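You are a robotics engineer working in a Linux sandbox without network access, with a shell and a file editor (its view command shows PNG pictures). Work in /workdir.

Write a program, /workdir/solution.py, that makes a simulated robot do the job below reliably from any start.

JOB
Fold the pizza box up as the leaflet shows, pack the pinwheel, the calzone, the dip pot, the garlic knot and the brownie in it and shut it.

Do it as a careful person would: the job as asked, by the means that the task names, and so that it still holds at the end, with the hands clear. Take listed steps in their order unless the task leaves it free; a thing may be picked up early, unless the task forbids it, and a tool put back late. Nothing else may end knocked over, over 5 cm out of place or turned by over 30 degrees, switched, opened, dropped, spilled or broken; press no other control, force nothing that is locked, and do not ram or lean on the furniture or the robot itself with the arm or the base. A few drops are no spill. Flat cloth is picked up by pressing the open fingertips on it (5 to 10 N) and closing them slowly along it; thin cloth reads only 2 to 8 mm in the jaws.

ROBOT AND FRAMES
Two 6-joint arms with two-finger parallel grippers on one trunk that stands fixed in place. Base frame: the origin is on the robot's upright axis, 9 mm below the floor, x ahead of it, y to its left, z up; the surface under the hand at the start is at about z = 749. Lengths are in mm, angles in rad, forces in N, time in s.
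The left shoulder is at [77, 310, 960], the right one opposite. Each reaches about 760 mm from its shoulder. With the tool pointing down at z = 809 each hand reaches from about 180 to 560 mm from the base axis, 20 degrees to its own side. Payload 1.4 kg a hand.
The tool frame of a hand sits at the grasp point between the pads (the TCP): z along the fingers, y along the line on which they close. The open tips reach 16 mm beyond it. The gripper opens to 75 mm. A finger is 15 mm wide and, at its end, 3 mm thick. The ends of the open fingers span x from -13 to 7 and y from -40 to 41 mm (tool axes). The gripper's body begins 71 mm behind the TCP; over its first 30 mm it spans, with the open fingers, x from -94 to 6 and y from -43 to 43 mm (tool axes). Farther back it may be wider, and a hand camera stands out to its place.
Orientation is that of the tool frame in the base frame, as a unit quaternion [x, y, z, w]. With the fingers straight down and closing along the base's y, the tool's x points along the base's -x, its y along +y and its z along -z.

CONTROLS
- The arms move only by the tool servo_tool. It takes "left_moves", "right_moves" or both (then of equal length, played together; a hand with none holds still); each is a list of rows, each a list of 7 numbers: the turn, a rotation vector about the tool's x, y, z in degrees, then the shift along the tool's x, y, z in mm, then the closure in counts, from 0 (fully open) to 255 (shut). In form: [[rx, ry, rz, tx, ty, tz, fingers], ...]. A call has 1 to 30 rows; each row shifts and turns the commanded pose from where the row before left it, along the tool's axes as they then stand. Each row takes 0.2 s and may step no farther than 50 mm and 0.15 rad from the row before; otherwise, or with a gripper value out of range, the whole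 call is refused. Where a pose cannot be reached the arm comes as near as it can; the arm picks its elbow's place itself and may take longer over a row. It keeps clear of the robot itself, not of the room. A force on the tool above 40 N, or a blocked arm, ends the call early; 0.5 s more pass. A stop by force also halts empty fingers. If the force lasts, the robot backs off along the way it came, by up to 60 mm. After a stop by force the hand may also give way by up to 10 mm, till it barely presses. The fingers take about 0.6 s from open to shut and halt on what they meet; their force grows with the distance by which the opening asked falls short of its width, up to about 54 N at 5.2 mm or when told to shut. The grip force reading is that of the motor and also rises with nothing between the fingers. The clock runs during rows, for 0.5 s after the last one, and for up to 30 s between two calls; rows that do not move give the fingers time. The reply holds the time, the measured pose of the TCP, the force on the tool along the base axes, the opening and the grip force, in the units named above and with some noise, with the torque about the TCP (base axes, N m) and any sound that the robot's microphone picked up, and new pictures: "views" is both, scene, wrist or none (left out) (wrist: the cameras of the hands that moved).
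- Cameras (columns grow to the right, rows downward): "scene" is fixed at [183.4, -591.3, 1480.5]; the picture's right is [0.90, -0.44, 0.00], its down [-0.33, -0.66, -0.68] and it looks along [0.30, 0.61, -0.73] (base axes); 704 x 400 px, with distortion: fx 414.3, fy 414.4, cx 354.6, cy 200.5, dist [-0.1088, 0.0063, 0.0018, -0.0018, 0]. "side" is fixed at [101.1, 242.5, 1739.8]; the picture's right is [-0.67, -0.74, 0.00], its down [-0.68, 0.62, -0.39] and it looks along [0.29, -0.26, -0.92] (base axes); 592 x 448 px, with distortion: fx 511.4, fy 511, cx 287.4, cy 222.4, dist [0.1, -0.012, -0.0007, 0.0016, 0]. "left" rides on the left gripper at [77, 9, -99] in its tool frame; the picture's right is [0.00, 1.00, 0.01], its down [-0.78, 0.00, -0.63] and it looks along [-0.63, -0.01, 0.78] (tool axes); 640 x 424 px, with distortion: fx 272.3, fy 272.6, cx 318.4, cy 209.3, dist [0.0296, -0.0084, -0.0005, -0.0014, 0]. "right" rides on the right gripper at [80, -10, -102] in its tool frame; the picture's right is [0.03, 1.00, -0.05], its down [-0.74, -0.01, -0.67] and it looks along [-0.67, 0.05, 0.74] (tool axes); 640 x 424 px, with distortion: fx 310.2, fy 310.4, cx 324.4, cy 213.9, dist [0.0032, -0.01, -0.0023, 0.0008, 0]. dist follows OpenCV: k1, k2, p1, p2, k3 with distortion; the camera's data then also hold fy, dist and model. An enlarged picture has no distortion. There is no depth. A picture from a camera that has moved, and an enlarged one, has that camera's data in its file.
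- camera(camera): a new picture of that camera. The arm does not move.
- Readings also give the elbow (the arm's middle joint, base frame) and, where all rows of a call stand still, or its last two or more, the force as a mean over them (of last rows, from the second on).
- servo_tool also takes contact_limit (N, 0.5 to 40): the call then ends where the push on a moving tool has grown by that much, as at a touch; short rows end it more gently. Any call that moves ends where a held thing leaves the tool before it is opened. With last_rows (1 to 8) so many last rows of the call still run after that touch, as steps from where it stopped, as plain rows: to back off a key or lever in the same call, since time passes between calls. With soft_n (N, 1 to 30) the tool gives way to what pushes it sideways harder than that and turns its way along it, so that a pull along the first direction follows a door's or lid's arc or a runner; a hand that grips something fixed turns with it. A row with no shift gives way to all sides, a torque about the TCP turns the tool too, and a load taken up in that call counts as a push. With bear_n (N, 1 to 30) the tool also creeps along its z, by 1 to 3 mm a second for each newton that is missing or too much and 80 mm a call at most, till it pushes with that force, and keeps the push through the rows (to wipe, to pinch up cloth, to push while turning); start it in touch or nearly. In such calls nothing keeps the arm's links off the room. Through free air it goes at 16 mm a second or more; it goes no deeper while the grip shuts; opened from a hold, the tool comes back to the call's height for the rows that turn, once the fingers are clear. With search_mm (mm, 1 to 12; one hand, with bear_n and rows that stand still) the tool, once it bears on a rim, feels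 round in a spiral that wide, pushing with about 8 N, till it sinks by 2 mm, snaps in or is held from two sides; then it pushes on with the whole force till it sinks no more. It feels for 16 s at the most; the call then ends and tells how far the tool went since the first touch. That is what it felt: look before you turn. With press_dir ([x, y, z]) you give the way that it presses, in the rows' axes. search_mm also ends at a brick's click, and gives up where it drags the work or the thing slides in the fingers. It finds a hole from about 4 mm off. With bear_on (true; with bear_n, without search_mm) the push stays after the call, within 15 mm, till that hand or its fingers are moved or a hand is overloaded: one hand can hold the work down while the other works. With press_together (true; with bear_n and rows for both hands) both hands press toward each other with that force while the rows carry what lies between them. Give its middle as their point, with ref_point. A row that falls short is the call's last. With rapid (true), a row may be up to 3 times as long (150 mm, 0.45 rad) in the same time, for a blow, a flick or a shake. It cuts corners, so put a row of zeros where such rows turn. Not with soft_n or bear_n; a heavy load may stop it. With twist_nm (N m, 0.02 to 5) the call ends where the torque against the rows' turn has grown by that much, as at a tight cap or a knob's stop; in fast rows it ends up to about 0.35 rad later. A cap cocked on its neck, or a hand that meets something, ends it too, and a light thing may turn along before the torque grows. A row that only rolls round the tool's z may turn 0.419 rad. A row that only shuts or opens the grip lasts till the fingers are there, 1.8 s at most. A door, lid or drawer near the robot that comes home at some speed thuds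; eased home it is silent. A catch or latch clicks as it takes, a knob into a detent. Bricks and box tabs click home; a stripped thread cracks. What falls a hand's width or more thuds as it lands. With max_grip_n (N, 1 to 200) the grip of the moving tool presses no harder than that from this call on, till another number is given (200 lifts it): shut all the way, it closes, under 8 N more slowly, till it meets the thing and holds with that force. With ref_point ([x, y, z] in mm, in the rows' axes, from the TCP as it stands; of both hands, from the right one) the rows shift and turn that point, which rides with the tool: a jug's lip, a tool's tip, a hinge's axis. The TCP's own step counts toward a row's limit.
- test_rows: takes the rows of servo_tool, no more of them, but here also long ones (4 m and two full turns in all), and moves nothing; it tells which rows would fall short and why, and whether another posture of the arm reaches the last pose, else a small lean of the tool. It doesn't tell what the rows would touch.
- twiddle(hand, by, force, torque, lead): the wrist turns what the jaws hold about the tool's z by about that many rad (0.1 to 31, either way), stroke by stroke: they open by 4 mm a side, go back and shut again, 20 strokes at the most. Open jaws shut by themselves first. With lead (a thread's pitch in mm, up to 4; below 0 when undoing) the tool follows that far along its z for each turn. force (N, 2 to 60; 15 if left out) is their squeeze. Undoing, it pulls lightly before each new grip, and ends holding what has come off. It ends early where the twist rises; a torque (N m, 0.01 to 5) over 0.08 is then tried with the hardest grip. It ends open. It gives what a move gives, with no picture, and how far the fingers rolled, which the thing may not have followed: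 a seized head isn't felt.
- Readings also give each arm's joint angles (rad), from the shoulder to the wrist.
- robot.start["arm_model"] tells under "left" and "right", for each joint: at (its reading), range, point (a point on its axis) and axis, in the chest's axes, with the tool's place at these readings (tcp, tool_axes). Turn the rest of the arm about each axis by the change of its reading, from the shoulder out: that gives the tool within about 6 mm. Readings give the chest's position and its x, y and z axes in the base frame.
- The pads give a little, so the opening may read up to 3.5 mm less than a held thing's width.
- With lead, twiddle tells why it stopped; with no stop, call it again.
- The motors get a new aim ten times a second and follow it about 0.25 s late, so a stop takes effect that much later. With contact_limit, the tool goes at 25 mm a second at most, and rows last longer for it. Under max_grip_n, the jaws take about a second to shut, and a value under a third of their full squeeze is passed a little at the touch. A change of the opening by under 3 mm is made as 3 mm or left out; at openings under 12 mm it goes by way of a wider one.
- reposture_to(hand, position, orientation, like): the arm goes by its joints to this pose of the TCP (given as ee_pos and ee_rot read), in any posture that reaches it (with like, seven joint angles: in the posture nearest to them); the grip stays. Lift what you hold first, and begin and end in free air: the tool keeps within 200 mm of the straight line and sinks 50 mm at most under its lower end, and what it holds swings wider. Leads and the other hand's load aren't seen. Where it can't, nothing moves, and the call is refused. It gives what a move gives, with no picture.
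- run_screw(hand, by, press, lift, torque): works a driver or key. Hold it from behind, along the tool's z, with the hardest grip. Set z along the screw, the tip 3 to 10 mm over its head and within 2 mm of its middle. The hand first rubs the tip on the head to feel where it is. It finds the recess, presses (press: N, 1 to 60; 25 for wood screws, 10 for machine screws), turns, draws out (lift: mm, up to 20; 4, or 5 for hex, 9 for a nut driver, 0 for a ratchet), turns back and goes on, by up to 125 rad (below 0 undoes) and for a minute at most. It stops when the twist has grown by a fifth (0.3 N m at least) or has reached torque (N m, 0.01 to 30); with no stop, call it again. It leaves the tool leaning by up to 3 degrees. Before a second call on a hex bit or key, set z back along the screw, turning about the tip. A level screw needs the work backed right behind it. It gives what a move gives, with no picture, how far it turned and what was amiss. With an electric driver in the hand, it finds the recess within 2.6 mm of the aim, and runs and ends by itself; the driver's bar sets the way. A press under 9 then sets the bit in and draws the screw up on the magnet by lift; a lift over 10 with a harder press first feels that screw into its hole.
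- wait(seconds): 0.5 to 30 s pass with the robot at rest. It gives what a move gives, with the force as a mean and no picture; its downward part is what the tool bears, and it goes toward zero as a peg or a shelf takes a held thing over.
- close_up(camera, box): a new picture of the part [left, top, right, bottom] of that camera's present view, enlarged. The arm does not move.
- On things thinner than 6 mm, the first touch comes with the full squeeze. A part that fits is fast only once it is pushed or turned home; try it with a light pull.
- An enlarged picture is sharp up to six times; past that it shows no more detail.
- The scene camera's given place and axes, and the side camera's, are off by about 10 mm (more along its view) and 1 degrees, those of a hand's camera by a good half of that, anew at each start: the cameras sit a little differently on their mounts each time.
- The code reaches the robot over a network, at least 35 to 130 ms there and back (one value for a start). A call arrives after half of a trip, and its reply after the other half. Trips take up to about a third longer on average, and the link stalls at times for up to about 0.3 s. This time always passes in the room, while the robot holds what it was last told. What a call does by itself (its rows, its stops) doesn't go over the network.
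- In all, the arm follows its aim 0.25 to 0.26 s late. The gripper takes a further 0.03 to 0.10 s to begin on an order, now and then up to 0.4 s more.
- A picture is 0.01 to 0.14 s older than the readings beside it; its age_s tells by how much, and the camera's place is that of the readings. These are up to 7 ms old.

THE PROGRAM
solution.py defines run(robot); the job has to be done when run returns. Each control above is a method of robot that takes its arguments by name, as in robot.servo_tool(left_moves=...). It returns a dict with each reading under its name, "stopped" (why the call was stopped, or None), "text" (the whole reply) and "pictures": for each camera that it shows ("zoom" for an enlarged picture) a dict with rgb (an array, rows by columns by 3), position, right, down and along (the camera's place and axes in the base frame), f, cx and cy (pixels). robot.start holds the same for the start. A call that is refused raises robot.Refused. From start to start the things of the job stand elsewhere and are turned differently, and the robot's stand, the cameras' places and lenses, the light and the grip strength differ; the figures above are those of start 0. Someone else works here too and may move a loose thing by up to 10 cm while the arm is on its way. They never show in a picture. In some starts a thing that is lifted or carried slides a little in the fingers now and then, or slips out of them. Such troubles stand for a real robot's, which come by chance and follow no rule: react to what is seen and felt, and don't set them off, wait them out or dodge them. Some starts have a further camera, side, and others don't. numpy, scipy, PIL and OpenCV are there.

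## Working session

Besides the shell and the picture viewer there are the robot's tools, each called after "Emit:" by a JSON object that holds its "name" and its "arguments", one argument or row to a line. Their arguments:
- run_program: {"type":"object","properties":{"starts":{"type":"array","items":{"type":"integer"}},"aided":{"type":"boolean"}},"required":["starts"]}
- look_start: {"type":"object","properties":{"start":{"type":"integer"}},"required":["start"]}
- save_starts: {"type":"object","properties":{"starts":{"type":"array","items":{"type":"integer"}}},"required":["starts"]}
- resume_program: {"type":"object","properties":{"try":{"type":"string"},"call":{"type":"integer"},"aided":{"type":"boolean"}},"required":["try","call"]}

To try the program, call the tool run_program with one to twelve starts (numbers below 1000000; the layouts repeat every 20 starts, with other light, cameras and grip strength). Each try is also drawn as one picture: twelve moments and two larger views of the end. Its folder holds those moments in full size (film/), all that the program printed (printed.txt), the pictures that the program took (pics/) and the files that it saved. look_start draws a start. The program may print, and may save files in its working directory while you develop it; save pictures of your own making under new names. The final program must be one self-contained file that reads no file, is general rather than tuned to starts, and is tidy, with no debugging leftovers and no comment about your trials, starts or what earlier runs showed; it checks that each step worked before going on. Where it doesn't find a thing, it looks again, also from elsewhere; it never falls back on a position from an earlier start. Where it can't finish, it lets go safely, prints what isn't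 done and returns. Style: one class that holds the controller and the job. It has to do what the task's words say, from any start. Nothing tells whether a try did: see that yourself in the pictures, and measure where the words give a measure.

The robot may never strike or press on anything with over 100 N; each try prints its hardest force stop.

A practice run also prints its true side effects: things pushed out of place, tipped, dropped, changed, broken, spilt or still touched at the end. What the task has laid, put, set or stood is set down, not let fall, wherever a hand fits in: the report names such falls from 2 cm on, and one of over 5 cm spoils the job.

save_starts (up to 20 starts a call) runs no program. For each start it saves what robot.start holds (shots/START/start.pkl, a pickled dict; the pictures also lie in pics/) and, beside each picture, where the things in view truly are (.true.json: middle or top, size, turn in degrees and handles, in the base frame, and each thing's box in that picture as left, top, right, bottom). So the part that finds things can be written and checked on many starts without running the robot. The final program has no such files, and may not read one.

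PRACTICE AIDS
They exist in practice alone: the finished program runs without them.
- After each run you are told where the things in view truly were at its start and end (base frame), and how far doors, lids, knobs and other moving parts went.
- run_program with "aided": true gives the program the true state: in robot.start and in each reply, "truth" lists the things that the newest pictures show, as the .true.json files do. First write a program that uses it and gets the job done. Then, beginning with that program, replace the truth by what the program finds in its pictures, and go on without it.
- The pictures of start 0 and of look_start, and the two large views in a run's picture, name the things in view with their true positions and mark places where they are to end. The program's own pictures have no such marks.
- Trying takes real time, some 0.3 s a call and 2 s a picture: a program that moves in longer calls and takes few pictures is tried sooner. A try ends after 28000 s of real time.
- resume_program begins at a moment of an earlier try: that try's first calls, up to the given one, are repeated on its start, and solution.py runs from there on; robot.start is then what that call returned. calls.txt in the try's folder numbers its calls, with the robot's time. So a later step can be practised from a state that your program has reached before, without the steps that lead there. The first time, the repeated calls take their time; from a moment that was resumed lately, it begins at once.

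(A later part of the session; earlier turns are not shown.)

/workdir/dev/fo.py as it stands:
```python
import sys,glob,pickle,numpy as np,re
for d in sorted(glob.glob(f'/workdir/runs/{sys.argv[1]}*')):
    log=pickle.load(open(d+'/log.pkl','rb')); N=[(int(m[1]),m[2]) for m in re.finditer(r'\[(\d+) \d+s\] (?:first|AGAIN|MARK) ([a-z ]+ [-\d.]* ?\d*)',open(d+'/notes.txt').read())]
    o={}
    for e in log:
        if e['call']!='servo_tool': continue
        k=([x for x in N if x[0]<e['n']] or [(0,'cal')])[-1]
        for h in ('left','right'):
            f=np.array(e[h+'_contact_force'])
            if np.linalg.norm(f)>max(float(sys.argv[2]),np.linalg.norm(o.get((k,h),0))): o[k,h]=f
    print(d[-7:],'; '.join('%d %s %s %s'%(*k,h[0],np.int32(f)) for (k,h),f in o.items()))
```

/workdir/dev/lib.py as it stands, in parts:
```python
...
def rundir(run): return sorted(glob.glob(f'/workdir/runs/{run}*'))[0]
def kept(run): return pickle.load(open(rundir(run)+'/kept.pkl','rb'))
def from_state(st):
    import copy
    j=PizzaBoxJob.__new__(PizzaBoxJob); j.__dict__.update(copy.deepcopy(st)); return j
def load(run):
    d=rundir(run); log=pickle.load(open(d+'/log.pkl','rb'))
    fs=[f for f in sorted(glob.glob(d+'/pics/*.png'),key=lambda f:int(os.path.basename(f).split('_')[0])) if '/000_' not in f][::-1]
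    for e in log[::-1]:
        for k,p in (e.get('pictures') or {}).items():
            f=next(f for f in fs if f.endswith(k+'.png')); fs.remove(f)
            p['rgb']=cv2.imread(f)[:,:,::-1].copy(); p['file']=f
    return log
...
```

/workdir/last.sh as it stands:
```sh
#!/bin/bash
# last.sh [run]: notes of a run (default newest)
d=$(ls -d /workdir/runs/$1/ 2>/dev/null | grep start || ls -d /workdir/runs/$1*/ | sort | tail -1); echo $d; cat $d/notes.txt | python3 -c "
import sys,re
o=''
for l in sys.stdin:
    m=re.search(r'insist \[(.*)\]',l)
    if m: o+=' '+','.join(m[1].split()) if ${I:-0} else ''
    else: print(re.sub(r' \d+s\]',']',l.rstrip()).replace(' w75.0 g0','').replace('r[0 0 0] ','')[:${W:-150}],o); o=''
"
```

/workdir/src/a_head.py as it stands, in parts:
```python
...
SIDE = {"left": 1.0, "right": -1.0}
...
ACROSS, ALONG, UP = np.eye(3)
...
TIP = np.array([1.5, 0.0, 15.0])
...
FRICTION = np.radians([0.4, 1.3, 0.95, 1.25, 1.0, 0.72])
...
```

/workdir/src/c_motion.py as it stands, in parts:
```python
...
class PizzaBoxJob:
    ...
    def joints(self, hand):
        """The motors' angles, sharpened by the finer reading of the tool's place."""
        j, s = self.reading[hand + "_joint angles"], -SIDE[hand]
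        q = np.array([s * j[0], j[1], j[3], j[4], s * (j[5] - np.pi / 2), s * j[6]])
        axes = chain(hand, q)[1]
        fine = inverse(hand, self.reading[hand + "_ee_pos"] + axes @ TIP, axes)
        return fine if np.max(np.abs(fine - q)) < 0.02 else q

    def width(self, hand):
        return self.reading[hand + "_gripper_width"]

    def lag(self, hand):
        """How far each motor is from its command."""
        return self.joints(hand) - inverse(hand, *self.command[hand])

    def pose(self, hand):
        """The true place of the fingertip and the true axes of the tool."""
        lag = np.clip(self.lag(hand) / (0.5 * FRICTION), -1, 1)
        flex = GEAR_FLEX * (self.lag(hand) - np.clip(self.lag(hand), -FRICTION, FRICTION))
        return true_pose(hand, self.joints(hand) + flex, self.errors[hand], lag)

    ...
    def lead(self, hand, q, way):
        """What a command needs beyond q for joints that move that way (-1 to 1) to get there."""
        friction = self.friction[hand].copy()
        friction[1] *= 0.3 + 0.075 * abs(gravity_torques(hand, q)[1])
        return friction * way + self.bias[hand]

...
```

```bash
cd /workdir && W=140 I=1 ./last.sh 062_start14 | sed -n '/MARK fetch calzone/,/MARK fetch dip/p' | cut -c1-220 | head -50; python3 dev/fo.py 062_start14 25 | tail -12
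```

```text
[1193] MARK fetch calzone 
[1193] margins [16.7] 
[1193]   plan calzone right 252.0 -36 6.02 12.8 5.23 [ 44. -48.   3.] 
[1193]   plan calzone right 252.0 -28 5.80 13.0 6.40 [ 48. -44.   3.] 
[1199]   food 2 dip[1, 5] 
[1209]   food 2 dip[-1, 7]  -1,3,0,0 0,1,1,0 -1,2,-1,0 0,0,0,0
[1217] at grip calzone |  0,3,2,0 -6,0,-3,0 -2,4,-4,0 -3,3,-5,0
[1219]   gripped 37.5 43.2 3.80 [2.7 0.7 4.5] 
[1221] !! stopped in row 7 (right hand): the held thing left the tool; the commanded pose is now the measured one 
[1221] TROUBLE the calzone has slipped from the fingers 
[1237]   fits [[2442, 59]] 
[1237] seen [-1.4  0.7 -0.3] WRONG nfe=72(90) | 
[1243]   food 8 
[1243] MARK fetch calzone 
[1243] margins [16.5] 
[1243]   plan calzone right 260.0 -28 7.73 13.1 6.70 [ 48. -44.   3.] 
[1247]   food 2 dip[1, 5] 
[1257]   food 2  1,5,4,0 -1,0,-3,0 -4,-2,-8,0 6,5,12,0
[1265] at grip calzone |  -1,3,1,0 -2,2,0,0 -3,3,-8,0 -4,-2,-4,0
[1267]   gripped 32.8 41.9 5.90 [2.7 3.4 3.8] 
[1281]   at place [ 0.1 -0.2 -0. ] 32.5  4,0,1,0 0,-1,0,0 1,0,0,0 1,0,1,0 0,0,0,0
[1291]   fits [[2566, 60]] 
[1291] seen [-1.4  0.6 -0.3] WRONG nfe=72(90)  WRONG wt=94(82) | 
[1297]   food 8 
[1297] MARK fetch dip pot 
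start14 95 far side 0.00 0 r [-3 -1 25]; 138 far side 25.0 147 r [ 0 -1 26]; 203 near side -0.50 0 l [-2  2 25]; 269 near side 29.0 147 l [-2  2 27]
```

```bash
cd /workdir && python3 - <<'E'
import pickle
L=pickle.load(open('/workdir/runs/062_start14/log.pkl','rb')); last=None
for e in L:
    if 1190<e['n']<1300:
        for t in e.get('truth') or []:
            if t['name']=='calzone':
                t={k:v for k,v in t.items() if k not in('box','boxes','name')}
                if str(t)!=last: print(e['n'],t); last=str(t)
        if 'right_gripper_force' in e and 1215<e['n']<1286: print('   ',e['n'],e['right_gripper_width'],e['right_gripper_force'],e['right_contact_force'])
E
cat runs/062_start14/printed.txt; ls runs/062_start14; grep -h gripped runs/062*/notes.txt runs/059*/notes.txt | cut -d']' -f2- | tr '\n' ';'
```

```text
1191 {'centre': [558.0, 19.0, 750.0], 'size': [72.0, 42.0, 25.0], 'yaw': -110.0, 'tilt': 0, 'foot_top_z': [738.0, 762.0]}
    1217 65.5 0.0 [-6.6, -6.4, 4.4]
1219 {'centre': [565.0, 18.0, 750.0], 'size': [72.0, 42.0, 25.0], 'yaw': -109.0, 'tilt': 0, 'foot_top_z': [738.0, 763.0]}
    1219 37.5 3.8 [-1.8, -2.3, 4.5]
1221 {'centre': [550.0, 16.0, 750.0], 'size': [72.0, 42.0, 25.0], 'yaw': -98.0, 'tilt': 0, 'foot_top_z': [738.0, 762.0]}
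    1221 9.8 0.1 [2.6, 0.8, 0.5]
    1223 0.0 41.0 [-2.1, -1.8, -1.4]
    1225 0.0 41.2 [-2.9, -1.8, -0.2]
    1226 0.0 40.7 [-3.1, -1.0, -1.2]
    1228 0.0 40.5 [-8.2, -4.2, -2.1]
    1230 19.9 0.0 [-5.0, -2.8, 0.4]
    1231 19.9 0.0 [-1.3, -0.9, 1.3]
    1233 75.0 0.0 [-0.3, -4.0, -3.5]
    1239 75.0 0.1 [-8.6, -2.8, -2.4]
    1245 64.1 0.0 [-7.4, -3.5, 0.9]
    1249 64.1 0.0 [-4.5, -3.5, 1.4]
    1251 64.1 0.1 [-14.0, -7.9, 1.1]
    1253 64.1 0.0 [-6.5, -3.9, 1.8]
    1255 64.1 0.0 [15.2, 6.5, -2.2]
    1259 64.1 0.0 [-16.3, -8.2, 1.0]
    1261 64.1 0.1 [-13.2, -7.7, 0.7]
    1263 64.1 0.2 [-8.1, -7.0, 5.0]
    1265 64.1 0.0 [4.7, 0.2, 6.5]
1267 {'centre': [554.0, 15.0, 750.0], 'size': [72.0, 42.0, 25.0], 'yaw': -99.0, 'tilt': 0, 'foot_top_z': [738.0, 763.0]}
    1267 32.8 5.9 [-2.0, -2.9, 6.0]
1269 {'centre': [548.0, -4.0, 818.0], 'size': [72.0, 42.0, 25.0], 'yaw': -98.0, 'tilt': 2, 'foot_top_z': [805.0, 832.0]}
    1269 32.5 6.0 [-0.7, 1.1, -3.9]
1271 {'centre': [391.0, -182.0, 823.0], 'size': [72.0, 42.0, 25.0], 'yaw': -121.0, 'tilt': 1, 'foot_top_z': [809.0, 836.0]}
    1271 32.5 6.3 [6.1, 1.0, -2.0]
1273 {'centre': [389.0, -182.0, 807.0], 'size': [72.0, 42.0, 25.0], 'yaw': -121.0, 'tilt': 1, 'foot_top_z': [794.0, 821.0]}
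    1273 32.5 5.6 [1.0, 1.6, 3.4]
1275 {'centre': [394.0, -181.0, 796.0], 'size': [72.0, 42.0, 25.0], 'yaw': -121.0, 'tilt': 1, 'foot_top_z': [783.0, 809.0]}
    1275 32.5 5.5 [0.1, 1.2, 3.8]
1277 {'centre': [393.0, -182.0, 776.0], 'size': [72.0, 42.0, 25.0], 'yaw': -122.0, 'tilt': 1, 'foot_top_z': [762.0, 789.0]}
    1277 32.5 5.3 [0.3, 1.7, 4.3]
1279 {'centre': [393.0, -183.0, 760.0], 'size': [72.0, 42.0, 25.0], 'yaw': -122.0, 'tilt': 2, 'foot_top_z': [747.0, 774.0]}
    1279 32.5 5.6 [0.0, 1.5, 4.3]
1281 {'centre': [394.0, -182.0, 751.0], 'size': [72.0, 42.0, 25.0], 'yaw': -122.0, 'tilt': 1, 'foot_top_z': [737.0, 764.0]}
    1281 32.5 5.2 [0.7, 1.2, 3.0]
1283 {'centre': [395.0, -182.0, 749.0], 'size': [72.0, 42.0, 25.0], 'yaw': -122.0, 'tilt': 0, 'foot_top_z': [737.0, 762.0]}
    1283 46.5 0.1 [-1.0, 0.9, 3.7]
    1285 46.5 0.0 [-1.8, 0.0, -4.2]
The box is folded, packed and shut.
calls.txt
film
film.png
kept.pkl
log.pkl
notes.txt
pics
printed.txt
solution.py
   gripped 49.0 52.5 4.80 [ 1.   0.2 -0.6];   gripped 37.5 43.2 3.80 [2.7 0.7 4.5];   gripped 32.8 41.9 5.90 [2.7 3.4 3.8];   gripped 51.8 52.0 6.30 [0.5 0.5 0.9];   gripped 45.6 43.3 4.00 [ 2.1 -0.3 -1.2];   gripped 35.6 45.2 6.60 [6.  1.9 1.7];   gripped 55.8 51.0 5.80 [-0.4  0.7  0.3];   gripped 48.6 51.0 3.70 [ 2.2  0.5 -0.1];   gripped 44.1 43.2 3.30 [ 3.4 -2.3  1.6];   gripped 41.4 43.2 6.90 [ 0.4 -0.4  0.6];   gripped 36.6 43.2 6.70 [ 3.8 -1.7  8.9];   gripped 49.5 52.0 8.00 [ 1.2 -1.2  2.1];   gripped 38.1 42.0 4.00 [-0.3  0.3 -0.9];   gripped 33.3 41.2 6.20 [3.6 1.1 0.6];   gripped 39.4 49.5 8.70 [19.1 -4.7 13.3];   gripped 45.6 49.5 6.00 [-0.7  0.9 -1.9];   gripped 38.6 44.5 4.90 [ 3.2 -0.2  1.8];   gripped 46.2 48.9 8.60 [-1.1 -2.4 -2.5];   gripped 37.0 40.7 4.10 [ 0.9  1.3 -0.9];   gripped 36.7 43.8 3.90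 [-0.2  0.4 -1. ];   gripped 53.4 51.0 6.00 [ 1.7 -2.8  0.7];   gripped 43.8 45.8 5.30 [ 1.2 -0.7  1. ];   gripped 47.4 50.4 3.80 [5.1 3.8 4. ];   gripped 36.6 42.0 6.30 [ 1.6 -0.7 -1. ];   gripped 34.8 45.2 6.60 [5.4 5.2 5.2];   gripped 50.0 52.5 6.90 [ 2.2 -1.2  4.2];   gripped 39.2 44.5 4.30 [ 2.3 -1.8  0.9];   gripped 46.8 50.4 5.90 [8.  0.6 3.3];   gripped 39.8 44.5 6.40 [ 1.8 -0.1 -1.6];   gripped 34.6 41.2 3.50 [ 0.8 -0.8  0.4];   gripped 46.4 49.0;   gripped 0.00 46.0;   gripped 46.1 48.0;   gripped 64.1 46.0;   gripped 51.1 53.0;   gripped 42.8 45.0;   gripped 39.6 45.0;   gripped 45.2 47.0;   gripped 36.7 42.0;   gripped 53.3 55.0;   gripped 38.0 40.0;   gripped 39.6 44.0;   gripped 50.6 53.0;   gripped 35.0 42.0;   gripped 52.2 55.0;   gripped 40.2 42.0;   gripped 42.2 46.0;   gripped 42.1 46.0;   gripped 49.1 52.0;   gripped 43.2 45.0;   gripped 50.2 51.0;   gripped 43.2 45.0;   gripped 35.1 43.0;
```

```bash
cd /workdir && cat dev/lib.py | head -30; sed -n '150,250p' src/d_calib.py
```

```text
import glob,pickle,json,os,sys
exec(''.join(open(f).read() for f in sorted(glob.glob('/workdir/src/*.py'))))
np.set_printoptions(precision=2,suppress=True,linewidth=200)
PizzaBoxJob.note=lambda s,*a:print(*a)
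PizzaBoxJob.keep=PizzaBoxJob.mark=PizzaBoxJob.tr=lambda s,*a,**k:None
class Fake:
    def __init__(s,st): s.start=st
def from_start(n): return PizzaBoxJob(Fake(pickle.load(open(f'/workdir/shots/{n}/start.pkl','rb'))))
def true_start(n):
    return {t['name']:t for f in glob.glob(f'/workdir/shots/{n}/pics/*.true.json') for t in json.load(open(f))['things']}
def rundir(run): return sorted(glob.glob(f'/workdir/runs/{run}*'))[0]
def kept(run): return pickle.load(open(rundir(run)+'/kept.pkl','rb'))
def from_state(st):
    import copy
    j=PizzaBoxJob.__new__(PizzaBoxJob); j.__dict__.update(copy.deepcopy(st)); return j
def load(run):
    d=rundir(run); log=pickle.load(open(d+'/log.pkl','rb'))
    fs=[f for f in sorted(glob.glob(d+'/pics/*.png'),key=lambda f:int(os.path.basename(f).split('_')[0])) if '/000_' not in f][::-1]
    for e in log[::-1]:
        for k,p in (e.get('pictures') or {}).items():
            f=next(f for f in fs if f.endswith(k+'.png')); fs.remove(f)
            p['rgb']=cv2.imread(f)[:,:,::-1].copy(); p['file']=f
    return log
D=np.radians
def views_of(run,first=0,last=10**9):
    out=[]
    for e in load(run):
        if e.get('pictures') and first<=e['n']<=last:
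            j=from_state(e['state']); k,p=next(iter(e['pictures'].items()))
            name=k if k!='zoom' else min(j.fixed,key=lambda c:np.linalg.norm(j.fixed[c]['position']-p['position']))
            if slack(q) < 0.1 or q[2] < 0.7 or min(lens[0], (tip + axes @ [-95, 0, -90])[0], tip[0] - 30) < 210:
                continue
            pixels, inside = project({**view, "position": lens, "axes": aim}, self.along(EDGE_POINTS.T).T + self.at(0, 0, 0))
            if np.sum(inside & (pixels[:, 1] < 290)) > 230 and self.surroundings(hand, tip, axes, OPEN) > 25:
                options.append((q, tip, axes))
        angles = np.array([option[0] for option in options])
        scaled = angles / angles.std(0)
        chosen = [int(np.argmin(np.linalg.norm(scaled - scaled.mean(0), axis=1)))]
        while len(chosen) < count:
            chosen.append(int(np.argmax(np.linalg.norm(scaled[:, None] - scaled[chosen], axis=2).min(1))))
        return [options[k][1:] for k in sorted(chosen, key=lambda k: angles[k, 5] * SIDE[hand])]

    def survey(self, hand):
        """Look at the flat blank from many poses; note what each tells about the arm."""
        shots, tips, lags = [], [], []
        self.opening[hand] = OPEN
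        for tip, axes in self.calibration_poses(hand, self.look(hand), 12):
            before = self.joints(hand)
            self.swing({hand: (tip, axes)}, rest=2)
            q = self.joints(hand)
            lags.append((q - before, self.lag(hand), gravity_torques(hand, q)))
            shot = self.fit_camera(self.look(hand), 9)
            if shot:
                shots.append({**shot, "q": q, "lag": np.clip(self.lag(hand) / (0.5 * FRICTION), -1, 1)})
                tips += self.find_fingertips(hand, shot)
        self.park(hand)
        moved, lag, load = np.array(lags).transpose(1, 2, 0)
        for j in range(6):
            way = np.sign(moved[j]) * (0.3 + 0.075 * np.abs(load[j]) if j == 1 else 1)
            use = np.abs(moved[j]) > 0.03
            rows = np.r_[np.c_[way, np.ones(len(way))][use], [[1, 0], [0, 1.5]]]
            fit = np.linalg.lstsq(rows, np.r_[-lag[j][use], FRICTION[j], 0], rcond=None)[0]
            self.friction[hand][j], self.bias[hand][j] = fit
        return shots, {k: np.median([p for i, p in tips if i == k], 0) for k in {i for i, _ in tips}}

    def adjust(self, shots, tips, fixed):
        """Fit the errors of both arms and the blank's pose to all that the cameras saw."""
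        stacks = {hand: {key: np.array([shot[key] for shot in shots[hand]])
                         for key in ("q", "lag", "weight", "position", "axes")} for hand in SIDE}

        def miss(shot, position, axes, x):
            return np.concatenate([(position - x[:3]) @ rz(x[3]) - shot["position"],
                                   200 * turn_of(np.swapaxes(shot["axes"], -1, -2) @ rz(-x[3]) @ axes)], -1)

        def arm_misfit(hand, x, vector):
            errors, stack = unpack_errors(vector), stacks[hand]
            poses = self.camera_pose(hand, *true_pose(hand, stack["q"], errors, stack["lag"]), errors)
            misses = apply(stack["weight"], miss(stack, *poses, x))
            misses /= (1 + np.sum(misses ** 2, 1, keepdims=True) / 16) ** 0.3
            middle = np.array([350.0, 200 * SIDE[hand], 850.0])
            drift = true_pose(hand, inverse(hand, middle, DOWN), errors)[0] - middle
            lens, aim = self.camera_pose(hand, TIP, np.eye(3), errors)
            pixels, _ = project({**shots[hand][0], "position": lens, "axes": aim}, TIP_CORNERS)
            return np.concatenate([vector, misses.ravel(), drift / 5,
                                   *((pixels[k] - seen) / 0.7 for k, seen in tips[hand].items())])

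        def misfit(x):
            parts = [arm_misfit(hand, x, vector) for hand, vector in zip(SIDE, x[4:].reshape(2, -1))]
            for name, shot in fixed.items():
                parts.append(miss(shot, self.fixed[name]["position"], self.fixed[name]["axes"], x) / [12, 12, 12, 3, 3, 3])
            return np.concatenate(parts)

        fit = least_squares(misfit, np.r_[[self.box[k] for k in PLACE], np.zeros(2 * ERROR_COUNT)], max_nfev=15)
        self.box.update(zip(PLACE, fit.x))
        self.errors = dict(zip(SIDE, map(unpack_errors, fit.x[4:].reshape(2, -1))))
        for name, shot in fixed.items():
            self.fixed[name].update(position=self.at(*shot["position"]), axes=self.along(shot["axes"]))
        return float(np.sqrt(np.mean(fit.fun ** 2)))

    def sight_blank(self):
        """Find the blank with the fixed cameras; gives their poses in its frame."""
        shots, places = {}, []
        for name in self.fixed:
            view = self.look(name)
            self.find_blank([view], 745.0)
            if shot := self.fit_camera(view, 3):
                turn = view["axes"] @ shot["axes"].T
                yaw = np.degrees(np.arctan2(turn[1, 0], turn[0, 0]))
                places.append([*(view["position"] - turn @ shot["position"]), yaw])
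                close = self.look(name, EDGE_POINTS @ turn.T + places[-1][:3])
                close.update(position=self.at(*shot["position"]), axes=self.along(shot["axes"]))
                fine = self.fit_camera(close, 0) or shot
                shots[name] = {**shot, "position": fine["position"], "axes": fine["axes"]}
                self.note(name, shot["share"], fine["share"], fine["position"] - shot["position"])
        if not shots:
            raise Trouble("the flat blank is not in view")
        self.box.update(zip(PLACE, np.mean(places, 0)))
        return shots

    def calibrate(self):
        """Find the blank and use it to measure how the arms and cameras truly stand."""
        self.park(*SIDE)
        fixed, shots, tips = self.sight_blank(), {}, {}
        for hand in SIDE:
            shots[hand], tips[hand] = self.survey(hand)
            self.note(hand, len(shots[hand]), tips[hand], np.degrees(self.friction[hand]), np.degrees(self.bias[hand]))
        rms = self.adjust(shots, tips, fixed)
        self.note("adjusted", rms, [self.box[k] for k in PLACE])
        self.keep("cal", (shots, tips, fixed))
```

```bash
cd /workdir && cat > dev/lagv.py <<'E'
exec(open('/workdir/dev/lib.py').read())
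run,hand,a,b=sys.argv[1],sys.argv[2],int(sys.argv[3]),int(sys.argv[4])
L=pickle.load(open(rundir(run)+'/log.pkl','rb')); j=from_state(kept(run)['mark cal']); q0=None
print('fric',np.degrees(j.friction[hand]),'bias',np.degrees(j.bias[hand]))
for i,e in enumerate(L):
    if a<=e['n']<=b and e['call']=='servo_tool':
        j.reading=e; j.command=L[i+1]['cmd']; q=j.joints(hand)
        if q0 is not None: print(e['n'],'moved',np.degrees(q-q0)[:5],'lead',-np.degrees(j.lag(hand))[:5],'model',np.degrees(j.lead(hand,q,np.sign(q-q0)))[:5])
        q0=q
E
python3 dev/lagv.py 062_start14 right 1243 1267; python3 dev/lagv.py 062_start0 left 478 490; grep -n -B3 -A3 "TROUBLE the .* slipped" runs/062_start18/notes.txt | cut -c1-120| head -30
```

```text
fric [0.3  1.54 0.95 1.31 0.95 0.85] bias [-0.08 -0.15 -0.24  0.1   0.01  0.02]
1249 moved [ 0.38  2.02  0.31 -1.22  0.05] lead [ 0.47  1.21  0.67 -1.69  1.08] model [ 0.22  1.79  0.71 -1.2   0.96]
1251 moved [ 0.7   1.76 -2.56 -0.24  0.41] lead [ 0.31  2.05 -1.72 -1.19  0.84] model [ 0.22  1.8  -1.18 -1.2   0.96]
1253 moved [ 0.28  0.97 -0.47 -1.75 -0.06] lead [ 0.38  2.37 -1.14 -0.95 -0.05] model [ 0.22  1.81 -1.18 -1.2  -0.93]
1255 moved [ 0.04 -0.67  4.73 -2.07  0.07] lead [ 0.46 -2.38  0.08 -1.5   0.52] model [ 0.22 -2.11  0.71 -1.2   0.96]
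1259 moved [ 0.16  2.64 -3.39 -0.26 -0.08] lead [ 0.36  2.06 -2.16  1.94  0.29] model [ 0.22  1.82 -1.18 -1.2  -0.93]
1261 moved [ 0.35  3.01 -3.73  0.58  0.31] lead [ 0.51  1.5  -0.87  1.16  0.91] model [ 0.22  1.84 -1.18  1.41  0.96]
1263 moved [ 0.16  0.82 -1.06 -0.19 -0.02] lead [ 0.8   2.37 -0.99 -1.93  0.72] model [ 0.22  1.84 -1.18 -1.2  -0.93]
1265 moved [ 0.41 -0.1   1.4  -2.17  0.18] lead [ 0.66  2.45  0.65 -1.    0.98] model [ 0.22 -2.15  0.71 -1.2   0.96]
1267 moved [ 0.21  0.18 -0.36  0.16  0.24] lead [ 0.45  2.27  1.   -1.16  0.74] model [ 0.22  1.84 -1.18  1.41  0.96]
fric [0.24 1.48 0.98 1.21 0.99 0.83] bias [-0.01 -0.06 -0.12 -0.07 -0.   -0.07]
481 moved [ 10.55  29.75  -8.76 -34.16  39.4 ] lead [ 0.61  0.51 -0.96 -2.55  1.11] model [ 0.22  1.27 -1.09 -1.28  0.99]
486 moved [ -0.06   9.34   7.18 -16.85   0.2 ] lead [ 0.46  0.76  0.08 -1.48  0.44] model [-0.25  1.32  0.86 -1.28  0.99]
488 moved [-0.04 -0.   -0.09 -0.2  -0.14] lead [ 0.5   0.76  0.17 -1.28  0.57] model [-0.25 -1.43 -1.09 -1.28 -1.  ]
490 moved [-0.02  0.08  0.15  0.57 -0.01] lead [ 0.65  2.77  1.39  8.53 -1.23] model [-0.25  1.32  0.86  1.13 -1.  ]
677-[1443 1740s]    insist [-1  2  0  0]
678-[1443 1740s] at grip pinwheel | nbe=84 bw=24
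679-[1445 1748s]   gripped 55.8 51.0 5.80 [-0.4  0.7  0.3]
680:[1449 1754s] TROUBLE the pinwheel has slipped from the fingers
681-[1467 1771s]   fits [[2086, 58]]
682-[1467 1771s] seen [-1.9 -1.3 -0.2] WRONG front=96(90)  WRONG wt=50(81)  WRONG iw=125(98) |
683-[1473 1778s]   food 8
--
733-[1580 1894s]    insist [-4  2 -2  0]
734-[1580 1894s] at grip calzone |
735-[1582 1901s]   gripped 44.1 43.2 3.30 [ 3.4 -2.3  1.6]
736:[1584 1903s] TROUBLE the calzone has slipped from the fingers
737-[1600 1914s]   fits [[1947, 56]]
738-[1600 1914s] seen [-2.5 -0.7 -0.3] WRONG front=96(90)  WRONG wt=50(81)  WRONG iw=125(98) |
739-[1608 1925s]   food 8 gar[3, -3]
--
752-[1630 1946s]    insist [-4 -1 -1  0]
753-[1630 1946s] at grip calzone |
754-[1632 1953s]   gripped 41.4 43.2 6.90 [ 0.4 -0.4  0.6]
755:[1634 1956s] TROUBLE the calzone has slipped from the fingers
756-[1650 1966s]   fits [[1970, 56]]
757-[1650 1966s] seen [-2.5 -0.4 -0.3] WRONG front=96(90)  WRONG wt=50(81)  WRONG iw=125(98) |
758-[1656 1976s]   food 8
```

```bash
cd /workdir && cat > dev/foodv.py <<'E'
exec(open('/workdir/dev/lib.py').read())
import re
for d in sorted(glob.glob('/workdir/runs/'+sys.argv[1]+'*')):
    notes=open(d+'/notes.txt').read(); G=re.findall(r'\[(\d+) \d+s\] at grip ([a-z ]+) \|',notes)
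    if not G: continue
    L=pickle.load(open(d+'/log.pkl','rb')); K=pickle.load(open(d+'/kept.pkl','rb'))
    j=from_state([e['state'] for e in L if e['state']][-1])
    for n,name in G:
        n=int(n); o=[]; T=None
        for i,e in enumerate(L[:-1]):
            fresh=False
            for t in e.get('truth') or []:
                if t['name']==name: T=t; fresh=True
            if n<=e['n']<=n+6 and e['call']=='servo_tool':
                j.reading=e; j.command=L[i+1]['cmd']; c=np.array(T['centre'])+j.off[:3]
                if e['n']==n: h=min(SIDE,key=lambda h:np.linalg.norm(j.pose(h)[0]-c))
                p,r=j.pose(h); y=r[:,1]; x=np.cross(UP,y); hd=np.degrees(np.arctan2(x[1],x[0]))
                rel=np.int32(np.round([(c-p)@x,(c-p)@y,p[2]-T['foot_top_z'][0]-j.off[2]]))
                o.append(('%s pitch%.0f '%(h[0],np.degrees(np.arccos(-r[2,2]))) if e['n']==n else '')+'%s a%.0f w%.0f g%.1f'%(str(rel.tolist()).replace(' ','') if fresh or e['n']==n else '',(T['yaw']-hd+90)%180-90,j.width(h),e[h+'_gripper_force']))
        print(d[-7:],n,name[:4],T['size'][:2],' | '.join(o))
E
python3 dev/foodv.py 062
```

```text
start14 1159 pinw [52.0, 52.0] l pitch18 [2,-7,3] a28 w75 g0.0 | [3,2,2] a31 w49 g4.8 | [1,0,2] a30 w49 g5.0 | [4,1,4] a30 w49 g5.4
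start14 1217 calz [72.0, 42.0] r pitch28 [1,5,8] a-1 w66 g0.0 | [3,-3,7] a-0 w38 g3.8 | [-9,7,81] a10 w10 g0.1 | [-9,7,81] a10 w0 g41.0
start14 1265 calz [72.0, 42.0] r pitch29 [3,4,7] a3 w64 g0.0 | [5,-2,7] a2 w33 g5.9 | [4,-3,7] a2 w32 g6.0 | [-1,0,4] a3 w32 g6.3
start14 1319 dip  [53.0, 53.0] r pitch28 [2,-1,5] a-22 w74 g0.1 | [2,-1,4] a-22 w52 g6.3 | [1,-1,4] a-21 w52 g6.2 | [0,-1,3] a-21 w52 g6.8
start14 1377 garl [44.0, 44.0] r pitch5 [0,0,2] a-37 w66 g0.0 | [0,-1,2] a-38 w46 g4.0 | [-1,0,19] a-40 w41 g3.8 | [2,1,19] a-40 w41 g3.9
start14 1431 brow [45.0, 45.0] r pitch18 [1,-3,5] a90 w67 g0.0 | [5,-2,5] a90 w36 g6.6 | [5,-1,5] a90 w36 g6.4 | [3,0,5] a89 w35 g6.3
start18 1443 pinw [50.0, 50.0] r pitch28 [2,1,3] a-65 w74 g0.1 | [1,-3,3] a-68 w56 g5.8 | [-15,-2,79] a-68 w24 g0.0 | [-156,-35,71] a-44 w0 g0.1
start18 1497 pinw [50.0, 50.0] r pitch28 [2,-1,3] a-4 w75 g0.0 | [3,0,3] a-5 w49 g3.7 | [4,-1,3] a-6 w49 g3.3 | [3,0,3] a-5 w49 g3.9
start18 1580 calz [75.0, 44.0] l pitch36 [7,-5,5] a-12 w65 g0.1 | [8,2,6] a-12 w44 g3.3 | [-13,3,80] a-10 w19 g0.1 | [-11,2,79] a-10 w0 g34.1
start18 1630 calz [75.0, 44.0] l pitch44 [3,-5,4] a-6 w65 g0.5 | [4,1,4] a-8 w41 g6.9 | [-20,3,79] a-7 w9 g0.1 | [-20,3,80] a-7 w0 g29.8
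start18 1674 calz [75.0, 44.0] l pitch36 [2,-1,3] a-15 w66 g0.0 | [4,0,12] a-13 w37 g6.7 | [4,1,11] a-13 w37 g6.5 | [3,1,14] a-13 w37 g6.7
start18 1732 dip  [52.0, 52.0] l pitch28 [2,0,3] a-23 w75 g0.1 | [4,0,5] a-25 w50 g8.0 | [3,0,5] a-26 w50 g7.5 | [3,-1,5] a-26 w50 g7.4
start18 1788 garl [40.0, 40.0] r pitch18 [2,2,2] a-69 w64 g0.1 | [2,0,2] a-70 w38 g4.0 | [2,0,2] a-69 w38 g4.3 | [3,0,2] a-70 w38 g3.6
start18 1846 brow [42.0, 42.0] r pitch28 [3,-1,4] a90 w63 g0.1 | [4,0,4] a90 w33 g6.2 | [4,1,4] a-90 w33 g6.3 | [4,-1,5] a-90 w33 g6.2
_start5 1008 pinw [48.0, 48.0] l pitch4 [-1,19,18] a26 w72 g0.0 | [-1,3,17] a27 w39 g8.7 | [0,17,65] a28 w16 g0.0 | [5,30,55] a29 w0 g34.8
_start5 1057 pinw [48.0, 48.0] l pitch5 [-2,3,1] a28 w71 g0.1 | [-3,-1,1] a29 w46 g6.0 | [-2,0,0] a29 w46 g5.9 | [-1,0,1] a29 w46 g6.8
_start5 1113 calz [75.0, 44.0] l pitch19 [5,0,8] a12 w66 g0.0 | [3,0,5] a9 w39 g4.9 | [4,1,5] a9 w39 g5.3 | [4,-1,5] a9 w39 g5.8
_start5 1169 dip  [48.0, 48.0] r pitch5 [-3,2,0] a47 w71 g0.1 | [2,0,0] a46 w46 g8.6 | [1,2,1] a46 w46 g7.3 | [2,0,3] a45 w46 g7.3
_start5 1223 garl [39.0, 39.0] r pitch18 [0,-2,5] a49 w63 g0.2 | [-1,0,2] a49 w37 g4.1 | [-1,0,4] a48 w37 g4.1 | [-2,0,3] a49 w37 g4.5
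_start5 1279 brow [43.0, 43.0] r pitch37 [5,2,5] a-89 w66 g0.1 | [4,-2,2] a-90 w37 g3.9 | [3,1,3] a90 w37 g4.2 | [3,0,5] a90 w37 g4.1
_start7 1048 pinw [52.0, 52.0] l pitch29 [4,-2,7] a76 w75 g0.1 | [1,2,5] a80 w53 g6.0 | [-1,-1,10] a81 w50 g6.0 | [-4,2,11] a81 w50 g6.7
_start7 1104 calz [79.0, 47.0] l pitch28 [3,1,5] a20 w68 g0.0 | [3,1,5] a19 w44 g5.3 | [2,0,5] a18 w44 g5.6 | [1,-2,6] a19 w44 g5.7
_start7 1160 dip  [48.0, 48.0] r pitch28 [3,0,5] a3 w75 g0.0 | [7,-2,8] a3 w47 g3.8 | [7,0,7] a3 w47 g3.6 | [6,1,8] a3 w47 g3.9
_start7 1214 garl [39.0, 39.0] r pitch28 [3,6,3] a48 w64 g0.0 | [3,0,3] a45 w37 g6.3 | [5,0,3] a46 w37 g6.1 | [4,-1,4] a46 w37 g5.9
_start7 1268 brow [44.0, 44.0] r pitch45 [8,1,10] a-1 w67 g0.0 | [11,-1,9] a0 w35 g6.6 | [10,0,9] a-0 w35 g6.4 | [10,0,9] a-0 w35 g6.1
_start9 1005 pinw [53.0, 53.0] l pitch28 [2,-2,8] a-6 w75 g0.1 | [3,1,8] a-6 w50 g6.9 | [2,1,9] a-7 w50 g7.9 | [-2,1,8] a-6 w50 g7.7
_start9 1059 calz [76.0, 45.0] l pitch28 [4,1,5] a-0 w66 g0.0 | [5,2,5] a-0 w39 g4.3 | [5,1,3] a0 w39 g3.4 | [5,0,4] a1 w39 g4.0
_start9 1113 dip  [48.0, 48.0] r pitch36 [3,1,7] a-43 w75 g0.1 | [7,2,7] a-47 w47 g5.9 | [7,1,8] a-46 w47 g5.2 | [6,1,6] a-46 w47 g5.4
_start9 1171 garl [43.0, 43.0] r pitch5 [-6,0,6] a73 w67 g0.0 | [-5,2,2] a73 w40 g6.4 | [-4,0,2] a73 w40 g5.6 | [-4,1,1] a73 w40 g6.3
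_start9 1229 brow [41.0, 41.0] r pitch28 [1,0,5] a-1 w63 g0.1 | [2,0,4] a-0 w35 g3.5 | [2,1,3] a-1 w35 g3.1 | [1,1,4] a-1 w35 g3.6
```

```bash
cd /workdir && W=120 I=1 ./last.sh 062_start18 | sed -n '/^\[34[0-9]\]/,/^\[475\]/p' | grep -v -E "fits|confirm" | cut -c1-260 | head -24; echo; W=120 I=1 ./last.sh 062_start5 | sed -n '/MARK fetch pinw/,/TROUBLE/p' | head -9| cut -c1-200
```

```text
[346] L [14 74 15] e[14 5 8] r[1 -3 1] | 
[348] R [166 -22 75] e[65 29 62] r[5 -16 1] | 
[372] R [61 -39 46] e[28 11 14] r[4 -13 1] |  -71,-35,-78,0 -57,-28,-50,0 -46,-25,-46,0 -38,-22,-41,0 -29,-21,-35,0 -29,-19,-30,0 -27,-17,-24,0 -23,-16,-20,0 -25,-14,-16,0 -23,-12,-14,0 -26,-12,-12,0 -28,-11,-14,0
[394] R [28 -50 26] e[0 0 -1] r[-2 -1 -1] |  -34,-14,-26,0 -10,-3,2,0 -1,4,9,0 19,14,15,0 16,9,7,0 6,4,1,0 3,1,0,0 4,2,1,0 1,0,-1,0 0,1,-1,0 0,0,1,0
[396] R [123 -28 153] e[42 22 54] r[5 -19 2] | 
[398] L [27 42 186] e[27 -26 92] r[-14 -13 -2] | 
[404] seen [-0.1  0.3 -0. ] WRONG fs=22(7)  WRONG front=13(0)  WRONG wt=-12(-0) | 
[404]   unclear [front wall, wall top] 
[412] seen [-0.   0.5  0. ] WRONG front=14(0)  WRONG wt=-14(-0) | 
[412] AGAIN far side 22.5 147 
[412] margins [-35.1, 30.1] 
[419] L [13 75 15] e[13 7 8] r[1 -3 1] | 
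[421] R [164 -21 75] e[63 30 61] r[5 -16 1] | 
[443] R [59 -39 44] e[26 11 11] r[4 -12 1] |  -65,-36,-78,0 -48,-25,-47,0 -38,-24,-42,0 -30,-20,-36,0 -27,-19,-29,0 -24,-16,-23,0 -24,-15,-20,0 -22,-11,-15,0 -23,-12,-15,0 -25,-11,-13,0 -26,-11,-11,0
[465] R [27 -50 27] e[-1 1 1] r[-2 -1 -1] |  -33,-15,-26,0 -9,-2,3,0 -1,5,9,0 14,9,11,0 17,12,9,0 9,3,1,0 5,1,0,0 4,1,-1,0 1,-1,-2,0 2,0,0,0 1,-1,-1,0
[467] R [122 -29 156] e[42 22 57] r[6 -19 2] | 
[469] L [24 45 183] e[24 -23 89] r[-14 -12 -1] | 

[959] MARK fetch pinwheel 
[959] margins [-33.5] 
[959] move [ 400.1 -258.7  743.3    3.2] by [-37.6 118.2   0.    7.7] 20.9 [74.2] 
[964]   confirm 1691 3942 1691 
[966] R [-14 -84 37] e[-14 14 15] r[1 1 1] w55.9 g0 | 
[968] R w8.9 g55 | iw=98 X=396 Y=-245 
[978] R [-11 -87 37] e[-11 11 15] r[1 1 1] w8.9 g55 | X=360 Y=-130 YAW=11  15,-12,-14,0 8,-8,-12,0 8,-8,-12,0
[980] R [-9 -88 112] e[-9 10 15] r[1 0 1] w39.7 g0 | iw=97 
[986]   fits [[2617, 61]] 
```

```bash
cd /workdir && W=130 ./last.sh 062_start8 | sed -n '/first front wall/,/first back wall/p' | grep -E "seen|click|TROUBLE|fits|unclear|first" | cut -c1-150 | head -40
```

```text
[585] first front wall 0.50 0 
[620]   fits [[2282, 55], [2282, 55]] 
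[620] seen [ 0.8 -0.2  0.1] | 
[669] !! ['heard: click, click'] 
[685]   fits [[2032, 55], [1919, 56], [2576, 64]] 
[685] seen [ 0.5 -0.2  0.1] WRONG nfe=102(90)  WRONG wt=92(80)  WRONG iw=70(99) | 
[685]   unclear [far front ear, near front ear] 
[691]   fits [[5173, 63], [3831, 56], [4339, 58]] 
[691] seen [0.5 0.1 0.1] WRONG nfe=100(90)  WRONG wt=93(80)  WRONG iw=70(99) | 
[796]   fits [[2671, 65], [1818, 56], [2671, 65]] 
[796] seen [ 0.4 -0.3  0.1] WRONG nfe=101(90)  WRONG wt=102(88)  WRONG iw=62(91) | 
[796]   unclear [far front ear, near front ear] 
[802]   fits [[5189, 64], [3772, 57], [5174, 64]] 
[802] seen [ 0.4 -0.1  0.1] WRONG nfe=101(90)  WRONG wt=101(88) | 
[802]   unclear [near front ear] 
[808]   fits [[7778, 64], [5620, 56], [7814, 64]] 
[808] seen [ 0.4 -0.3  0. ] WRONG nfe=102(90)  WRONG ffe=100(90)  WRONG iw=70(91) | 
[913]   fits [[2531, 65], [1919, 59], [2421, 65]] 
[913] seen [ 0.6 -0.1  0.1] WRONG nfe=100(90)  WRONG ffe=100(90)  WRONG iw=70(89) | 
[913]   unclear [far front ear, near front ear] 
[919]   fits [[4959, 65], [3779, 58], [4969, 66]] 
[919] seen [ 0.6 -0.2  0.1] WRONG iw=70(89) | 
[919]   unclear [far front ear, near front ear] 
[925]   fits [[7521, 64], [5734, 57], [7545, 64]] 
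[925] seen [ 0.6 -0.1  0.1] WRONG nfe=100(90)  WRONG iw=70(89) | 
[1032]   fits [[2638, 63], [2001, 57], [2634, 64]] 
[1032] seen [ 0.2 -0.5 -0. ] WRONG nfe=102(90)  WRONG iw=70(89) | 
[1032]   unclear [far front ear, near front ear] 
[1038]   fits [[5088, 63], [3765, 56], [5102, 64]] 
[1038] seen [ 0.4 -0.5  0.1] WRONG nfe=101(90) | 
[1038]   unclear [far front ear] 
[1044]   fits [[7511, 62], [5570, 55], [7533, 63]] 
[1044] seen [ 0.3 -0.6  0. ] WRONG nfe=102(90)  WRONG iw=72(89) | 
[1149]   fits [[2421, 63], [1495, 51], [2351, 61]] 
[1149] seen [-0.2  0.2 -0. ] WRONG nfe=100(90)  WRONG wt=100(90) | 
[1149]   unclear [far front ear, near front ear] 
[1155]   fits [[5004, 62], [3196, 52], [4988, 63]] 
[1155] seen [-0.4  0.1 -0. ] WRONG nfe=99(90)  WRONG wt=100(90)  WRONG iw=64(90) | 
[1260]   fits [[2507, 61], [2020, 57], [2493, 62]] 
[1260] seen [ 0.1 -0.3 -0. ] WRONG nfe=101(90)  WRONG wt=100(87)  WRONG iw=64(93) | 
```

```bash
cd /workdir && cat > dev/desync.py <<'E'
exec(open('/workdir/dev/lib.py').read())
for d in sorted(glob.glob('/workdir/runs/'+sys.argv[1]+'*')):
    L=pickle.load(open(d+'/log.pkl','rb')); o={h:[] for h in SIDE}; last={h:0 for h in SIDE}; n0=0
    for e in L:
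        if e['state'] and e['n']>n0+1 and e['n']>100:
            j=from_state(e['state'])
            for h in SIDE:
                m=np.degrees(np.max(np.abs(j.lag(h))-1.3*FRICTION))
                if m>2.2 or last[h]>2.2: o[h].append('%d:%.0f'%(e['n'],m))
                last[h]=m
        if e['state']: n0=e['n']
    print(d[-7:],{h:' '.join(v[:12]) for h,v in o.items() if v})
E
python3 dev/desync.py 062; grep -E "SHORT|!!" runs/062_start18/notes.txt runs/062_start5/notes.txt | cut -c1-220 | head
```

```text
_start0 {}
_start1 {'left': '473:2 524:-0'}
start14 {}
start18 {'left': '301:14 307:9 330:11 336:13 342:10 401:13 409:12 415:10 472:16 478:10 537:13 543:10', 'right': '301:12 307:9 330:14 336:14 342:9 401:13 409:14 415:9 472:13 478:9 537:13 543:10'}
_start2 {}
_start3 {'left': '737:2 788:0'}
_start4 {}
_start5 {'left': '756:11 764:3 793:11 799:11 820:1 917:6 944:1', 'right': '756:4 764:2 793:5 799:2 820:6 826:4 853:3 859:3 882:3 890:2 911:4 917:2'}
_start6 {}
_start7 {'left': '955:3 982:0', 'right': '922:3 928:1 982:5 988:1'}
_start8 {}
_start9 {}
runs/062_start18/notes.txt:[749 1039s] SHORT right hand would fall short: row 1, 2 (row 1: joint 6 at its end (1 is at the shoulder); short by 3.0 mm and 0 [ 76 -39 152  24  58 -98]
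runs/062_start18/notes.txt:[750 1039s] SHORT right hand would fall short: row 1, 2 (row 1: joint 6 at its end (1 is at the shoulder); short by 3.0 mm and 0 [  75  -39  153   22   57 -100]
runs/062_start18/notes.txt:[751 1039s] SHORT right hand would fall short: row 1, 2 (row 1: joint 6 at its end (1 is at the shoulder); short by 6.0 mm and 0 [  73  -39  153   20   56 -101]
runs/062_start18/notes.txt:[752 1039s] SHORT right hand would fall short: row 1, 2 (row 1: joint 6 at its end (1 is at the shoulder); short by 9.0 mm and 0 [  72  -39  153   18   55 -103]
runs/062_start18/notes.txt:[753 1039s] SHORT right hand would fall short: row 1, 2 (row 1: joint 6 at its end (1 is at the shoulder); short by 12.0 mm and  [  70  -39  154   16   54 -105]
runs/062_start18/notes.txt:[1195 1424s] !! ['heard: click, click']
runs/062_start5/notes.txt:[677 688s] !! ['heard: click, click']
runs/062_start5/notes.txt:[753 777s] !! ['left hand out of reach, approached as far as the arm can: row 17 (row 17: joint 4 at its end (1 is at the sh
runs/062_start5/notes.txt:[1018 1111s] SHORT right hand would fall short: row 1 (row 1: joint 4 at its end (1 is at the shoulder); short by 15.0 mm and 0.0 [-51   9  82  86   0 -10]
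runs/062_start5/notes.txt:[1019 1111s] SHORT right hand would fall short: row 1 (row 1: joint 4 at its end (1 is at the shoulder); short by 15.0 mm and 0.0 [-50  10  82  86   0  -9]
```

```bash
cd /workdir && python3 - <<'E'
exec(open('/workdir/dev/lib.py').read())
for run,a,b in (('062_start18',262,300),('062_start5',748,756),('062_start7',905,922)):
    L=pickle.load(open(rundir(run)+'/log.pkl','rb')); j=from_state(kept(run)['mark cal']); shown=0
    for i,e in enumerate(L):
        if a<=e['n']<=b and e['call']=='servo_tool':
            j.reading=e; j.command=L[i+1]['cmd']
            if shown<3: print(e['n'],*[np.int32(np.degrees(j.lag(h))) for h in SIDE],e['stopped'],[l[:420] for l in e['text'].split('\n') if not l.startswith(('clock','left_','right_','chest','left joints','right joints','stops so'))])
E
```

```text
265 [ 0  0 -1  1 -1 -1] [ 0 -1  2  0 -1  1] None []
270 [ 0 -6 -3 -6  4  0] [ 0 -1  2  0 -1  0] None []
272 [ 0 -6 -3 -6  4  0] [ 0 -1  0  0  0  0] None []
274 [ 0 -6 -3 -6  4  0] [ 0 -5 -4  0  3 -1] None []
276 [ 0 -6 -3 -6  4  0] [ 0 -5 -4  0  3  0] None []
278 [ 0 -6 -3 -6  4  0] [ 0 -4 -4 -8  4 -3] None []
280 [ 0 -7 -3 -6  4  0] [  0  -3   0 -11   2  -3] None []
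282 [ 0 -7 -3 -6  4  0] [  1 -12   1 -12   5   0] None []
284 [ 0 -7 -3 -6  4  0] [ 0 -9 -5 -4  4  0] None []
286 [ 0 -7 -3 -6  4  0] [ 1 -9 -5 -6  5 -1] None []
288 [ 0 -7 -3 -6  4  0] [ 0 -7 -9 -3  5 -2] None []
290 [ 0 -7 -3 -7  4  0] [ 0 -6 -9 -2  5 -1] None []
292 [ 0 -7 -3 -7  4  0] [ -2  -3  -7 -11   2  -5] None []
294 [ 0 -7 -3 -7  4  0] [ -1   0  -3 -13   1  -6] None []
296 [ 0 -7 -3 -7  4  0] [  1 -12   1 -12   5   0] None []
298 [  1  -8   3 -12   4  -1] [  1 -12   1  -9   5   0] None []
300 [  5 -15  12 -11   9   3] [  2 -11   7 -14   5   0] None []
749 [0 1 0 1 0 0] [0 0 0 0 0 0] None []
751 [0 1 0 1 0 0] [ 0  2  0 -1  0  0] None []
753 [0 0 0 0 0 0] [0 0 0 0 0 0] None ['left hand out of reach, approached as far as the arm can: row 17 (row 17: joint 4 at its end (1 is at the shoulder); short by 6.0 mm and 0.0 rad)']
755 [ 0 -6 12 -4  0  1] [ 0 -3  4 -2  0  0] None []
905 [ 0 -1 -1  2  1  1] [ 0 -4  0  0  0  0] None []
907 [ 0 -1 -1  1  0  0] [ 0 -4  0  0  0  0] None []
909 [ 0  1 -1  3  1 -3] [ 0 -3  0  0  0  0] None []
911 [ 0  1 -1  3  1 -3] [ 0 -4  0  0  0  0] None []
913 [ 0 -1  0 -1 -1  2] [ 0 -3  0  0  0  0] None []
915 [ 0  2  0 -1 -1 -1] [ 0 -3  0  0  0  0] None []
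917 [ 0  2  0 -1 -1  0] [ 0  0  1 -1  0  0] None []
919 [ 0  2  0 -1 -1  0] [ 0  1  1 -1  0  0] None []
921 [ 0 -1  0  0  0  0] [ 0 -3  4 -3  1  0] None []
```

```bash
cd /workdir && python3 - <<'E'
exec(open('/workdir/dev/lib.py').read())
for run,a,b in (('062_start18',268,284),('062_start7',915,921)):
    L=pickle.load(open(rundir(run)+'/log.pkl','rb'))
    for i,e in enumerate(L):
        if a<=e['n']<=b and e['call']=='servo_tool':
            print(e['n'],e['clock'],e['left_contact_force'],e['right_contact_force'],e['right_gripper_width'],e['right_gripper_force'],[l for l in e['text'].split('\n') if l.startswith('stops')],[round(np.linalg.norm(L[i+1]['cmd'][h][0]-L[i+1]['cmd'][h][1]@TIP-e[h+'_ee_pos'])) for h in SIDE])
print(e['text'][-500:])
E
grep -E "^\[(26[5-9]|2[7-9][0-9]) " runs/062_start18/notes.txt | cut -c1-120 | head -9; sed -n '274,280p' runs/062_start18/calls.txt | cut -c1-150
```

```text
270 337.4 [-1.2, 1.3, 25.3] [-12.0, -5.2, -0.3] 75.0 0.1 [] [99, 10]
272 339.9 [-1.4, 2.2, 23.8] [-1.9, -1.3, 5.2] 75.0 0.0 [] [99, 18]
274 341.8 [-1.2, 1.9, 23.2] [8.6, 0.6, 18.3] 75.0 0.0 [] [99, 74]
276 348.0 [-2.2, 1.6, 25.1] [6.6, 1.0, 18.9] 66.0 17.2 [] [99, 73]
278 349.9 [-1.5, 2.0, 23.4] [8.7, 0.9, 15.5] 57.9 5.4 [] [99, 106]
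280 352.0 [-0.1, 0.8, 3.9] [0.2, -0.4, -5.0] 41.7 0.0 [] [107, 77]
282 354.7 [0.6, 0.7, 3.2] [-11.0, -4.2, -2.6] 74.7 0.1 [] [107, 114]
284 359.4 [-0.4, 1.2, 4.2] [-4.6, -1.1, 1.4] 74.7 0.0 [] [107, 127]
915 1082.9 [5.3, -4.5, -1.5] [-7.2, 2.9, 10.4] 8.7 50.1 ['stops so far: 1, the hardest at 40 N'] [18, 27]
917 1084.1 [5.0, -4.6, -1.0] [-4.8, 1.8, -0.8] 8.7 50.1 ['stops so far: 1, the hardest at 40 N'] [17, 3]
919 1086.1 [4.6, -3.9, -1.3] [0.5, 0.8, -3.7] 39.6 0.0 ['stops so far: 1, the hardest at 40 N'] [17, 17]
921 1091.0 [-9.0, 6.0, -3.5] [0.1, 1.1, 1.4] 74.7 0.1 ['stops so far: 1, the hardest at 40 N'] [12, 13]
011]
right_contact_force: [-4.4, 5.8, -4.4]
right_torque: [-0.06, -0.15, -0.09]
right_gripper_width: 74.7
right_gripper_force: 0.1
right_joint angles: [-0.892, 0.164, 0.0, 1.539, 1.412, 1.574, -0.204]
right_elbow: [100.1, -348.8, 1219.9]
left joints allow a turn about the tool's z of: [1.92, -2.269]
right joints allow a turn about the tool's z of: [2.443, -1.92]
chest position: [0.1, -0.1, 960.0]
chest axes: [[1.0, 0.0, 0.0], [0.0, 1.0, 0.0], [0.0, 0.0, 1.0]]
stops so far: 1, the hardest at 40 N
[268 333s]   confirm 2018 3071 2018
[270 337s] L [-5 90 6] e[-5 2 -1] r[1 0 0] w74.7 g0 |
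[272 340s] R [119 -82 4] e[-1 -2 1] r[0 0 0] w75.0 g0 |
[274 342s] R [119 -82 2] e[2 -2 0] r[0 0 0] w75.0 g0 |
[276 348s] R w66.0 g17 |
[278 350s] R [113 -82 16] e[4 -2 -2] r[1 0 -1] w57.9 g5 | fs=33
[280 352s] R [168 -68 95] e[59 12 71] r[1 -17 1] w41.7 g0 | fs=10
[282 355s] R [183 -59 172] e[63 21 99] r[3 -23 1] w74.7 g0 |
[284 359s] R [194 -58 98] e[74 22 94] r[3 -19 1] w74.7 g0 |
274 341.8 s servo_tool
275 341.8 s test_rows
276 348.0 s servo_tool
277 348.1 s test_rows
278 349.9 s servo_tool
279 350.4 s test_rows
280 352.0 s servo_tool
```

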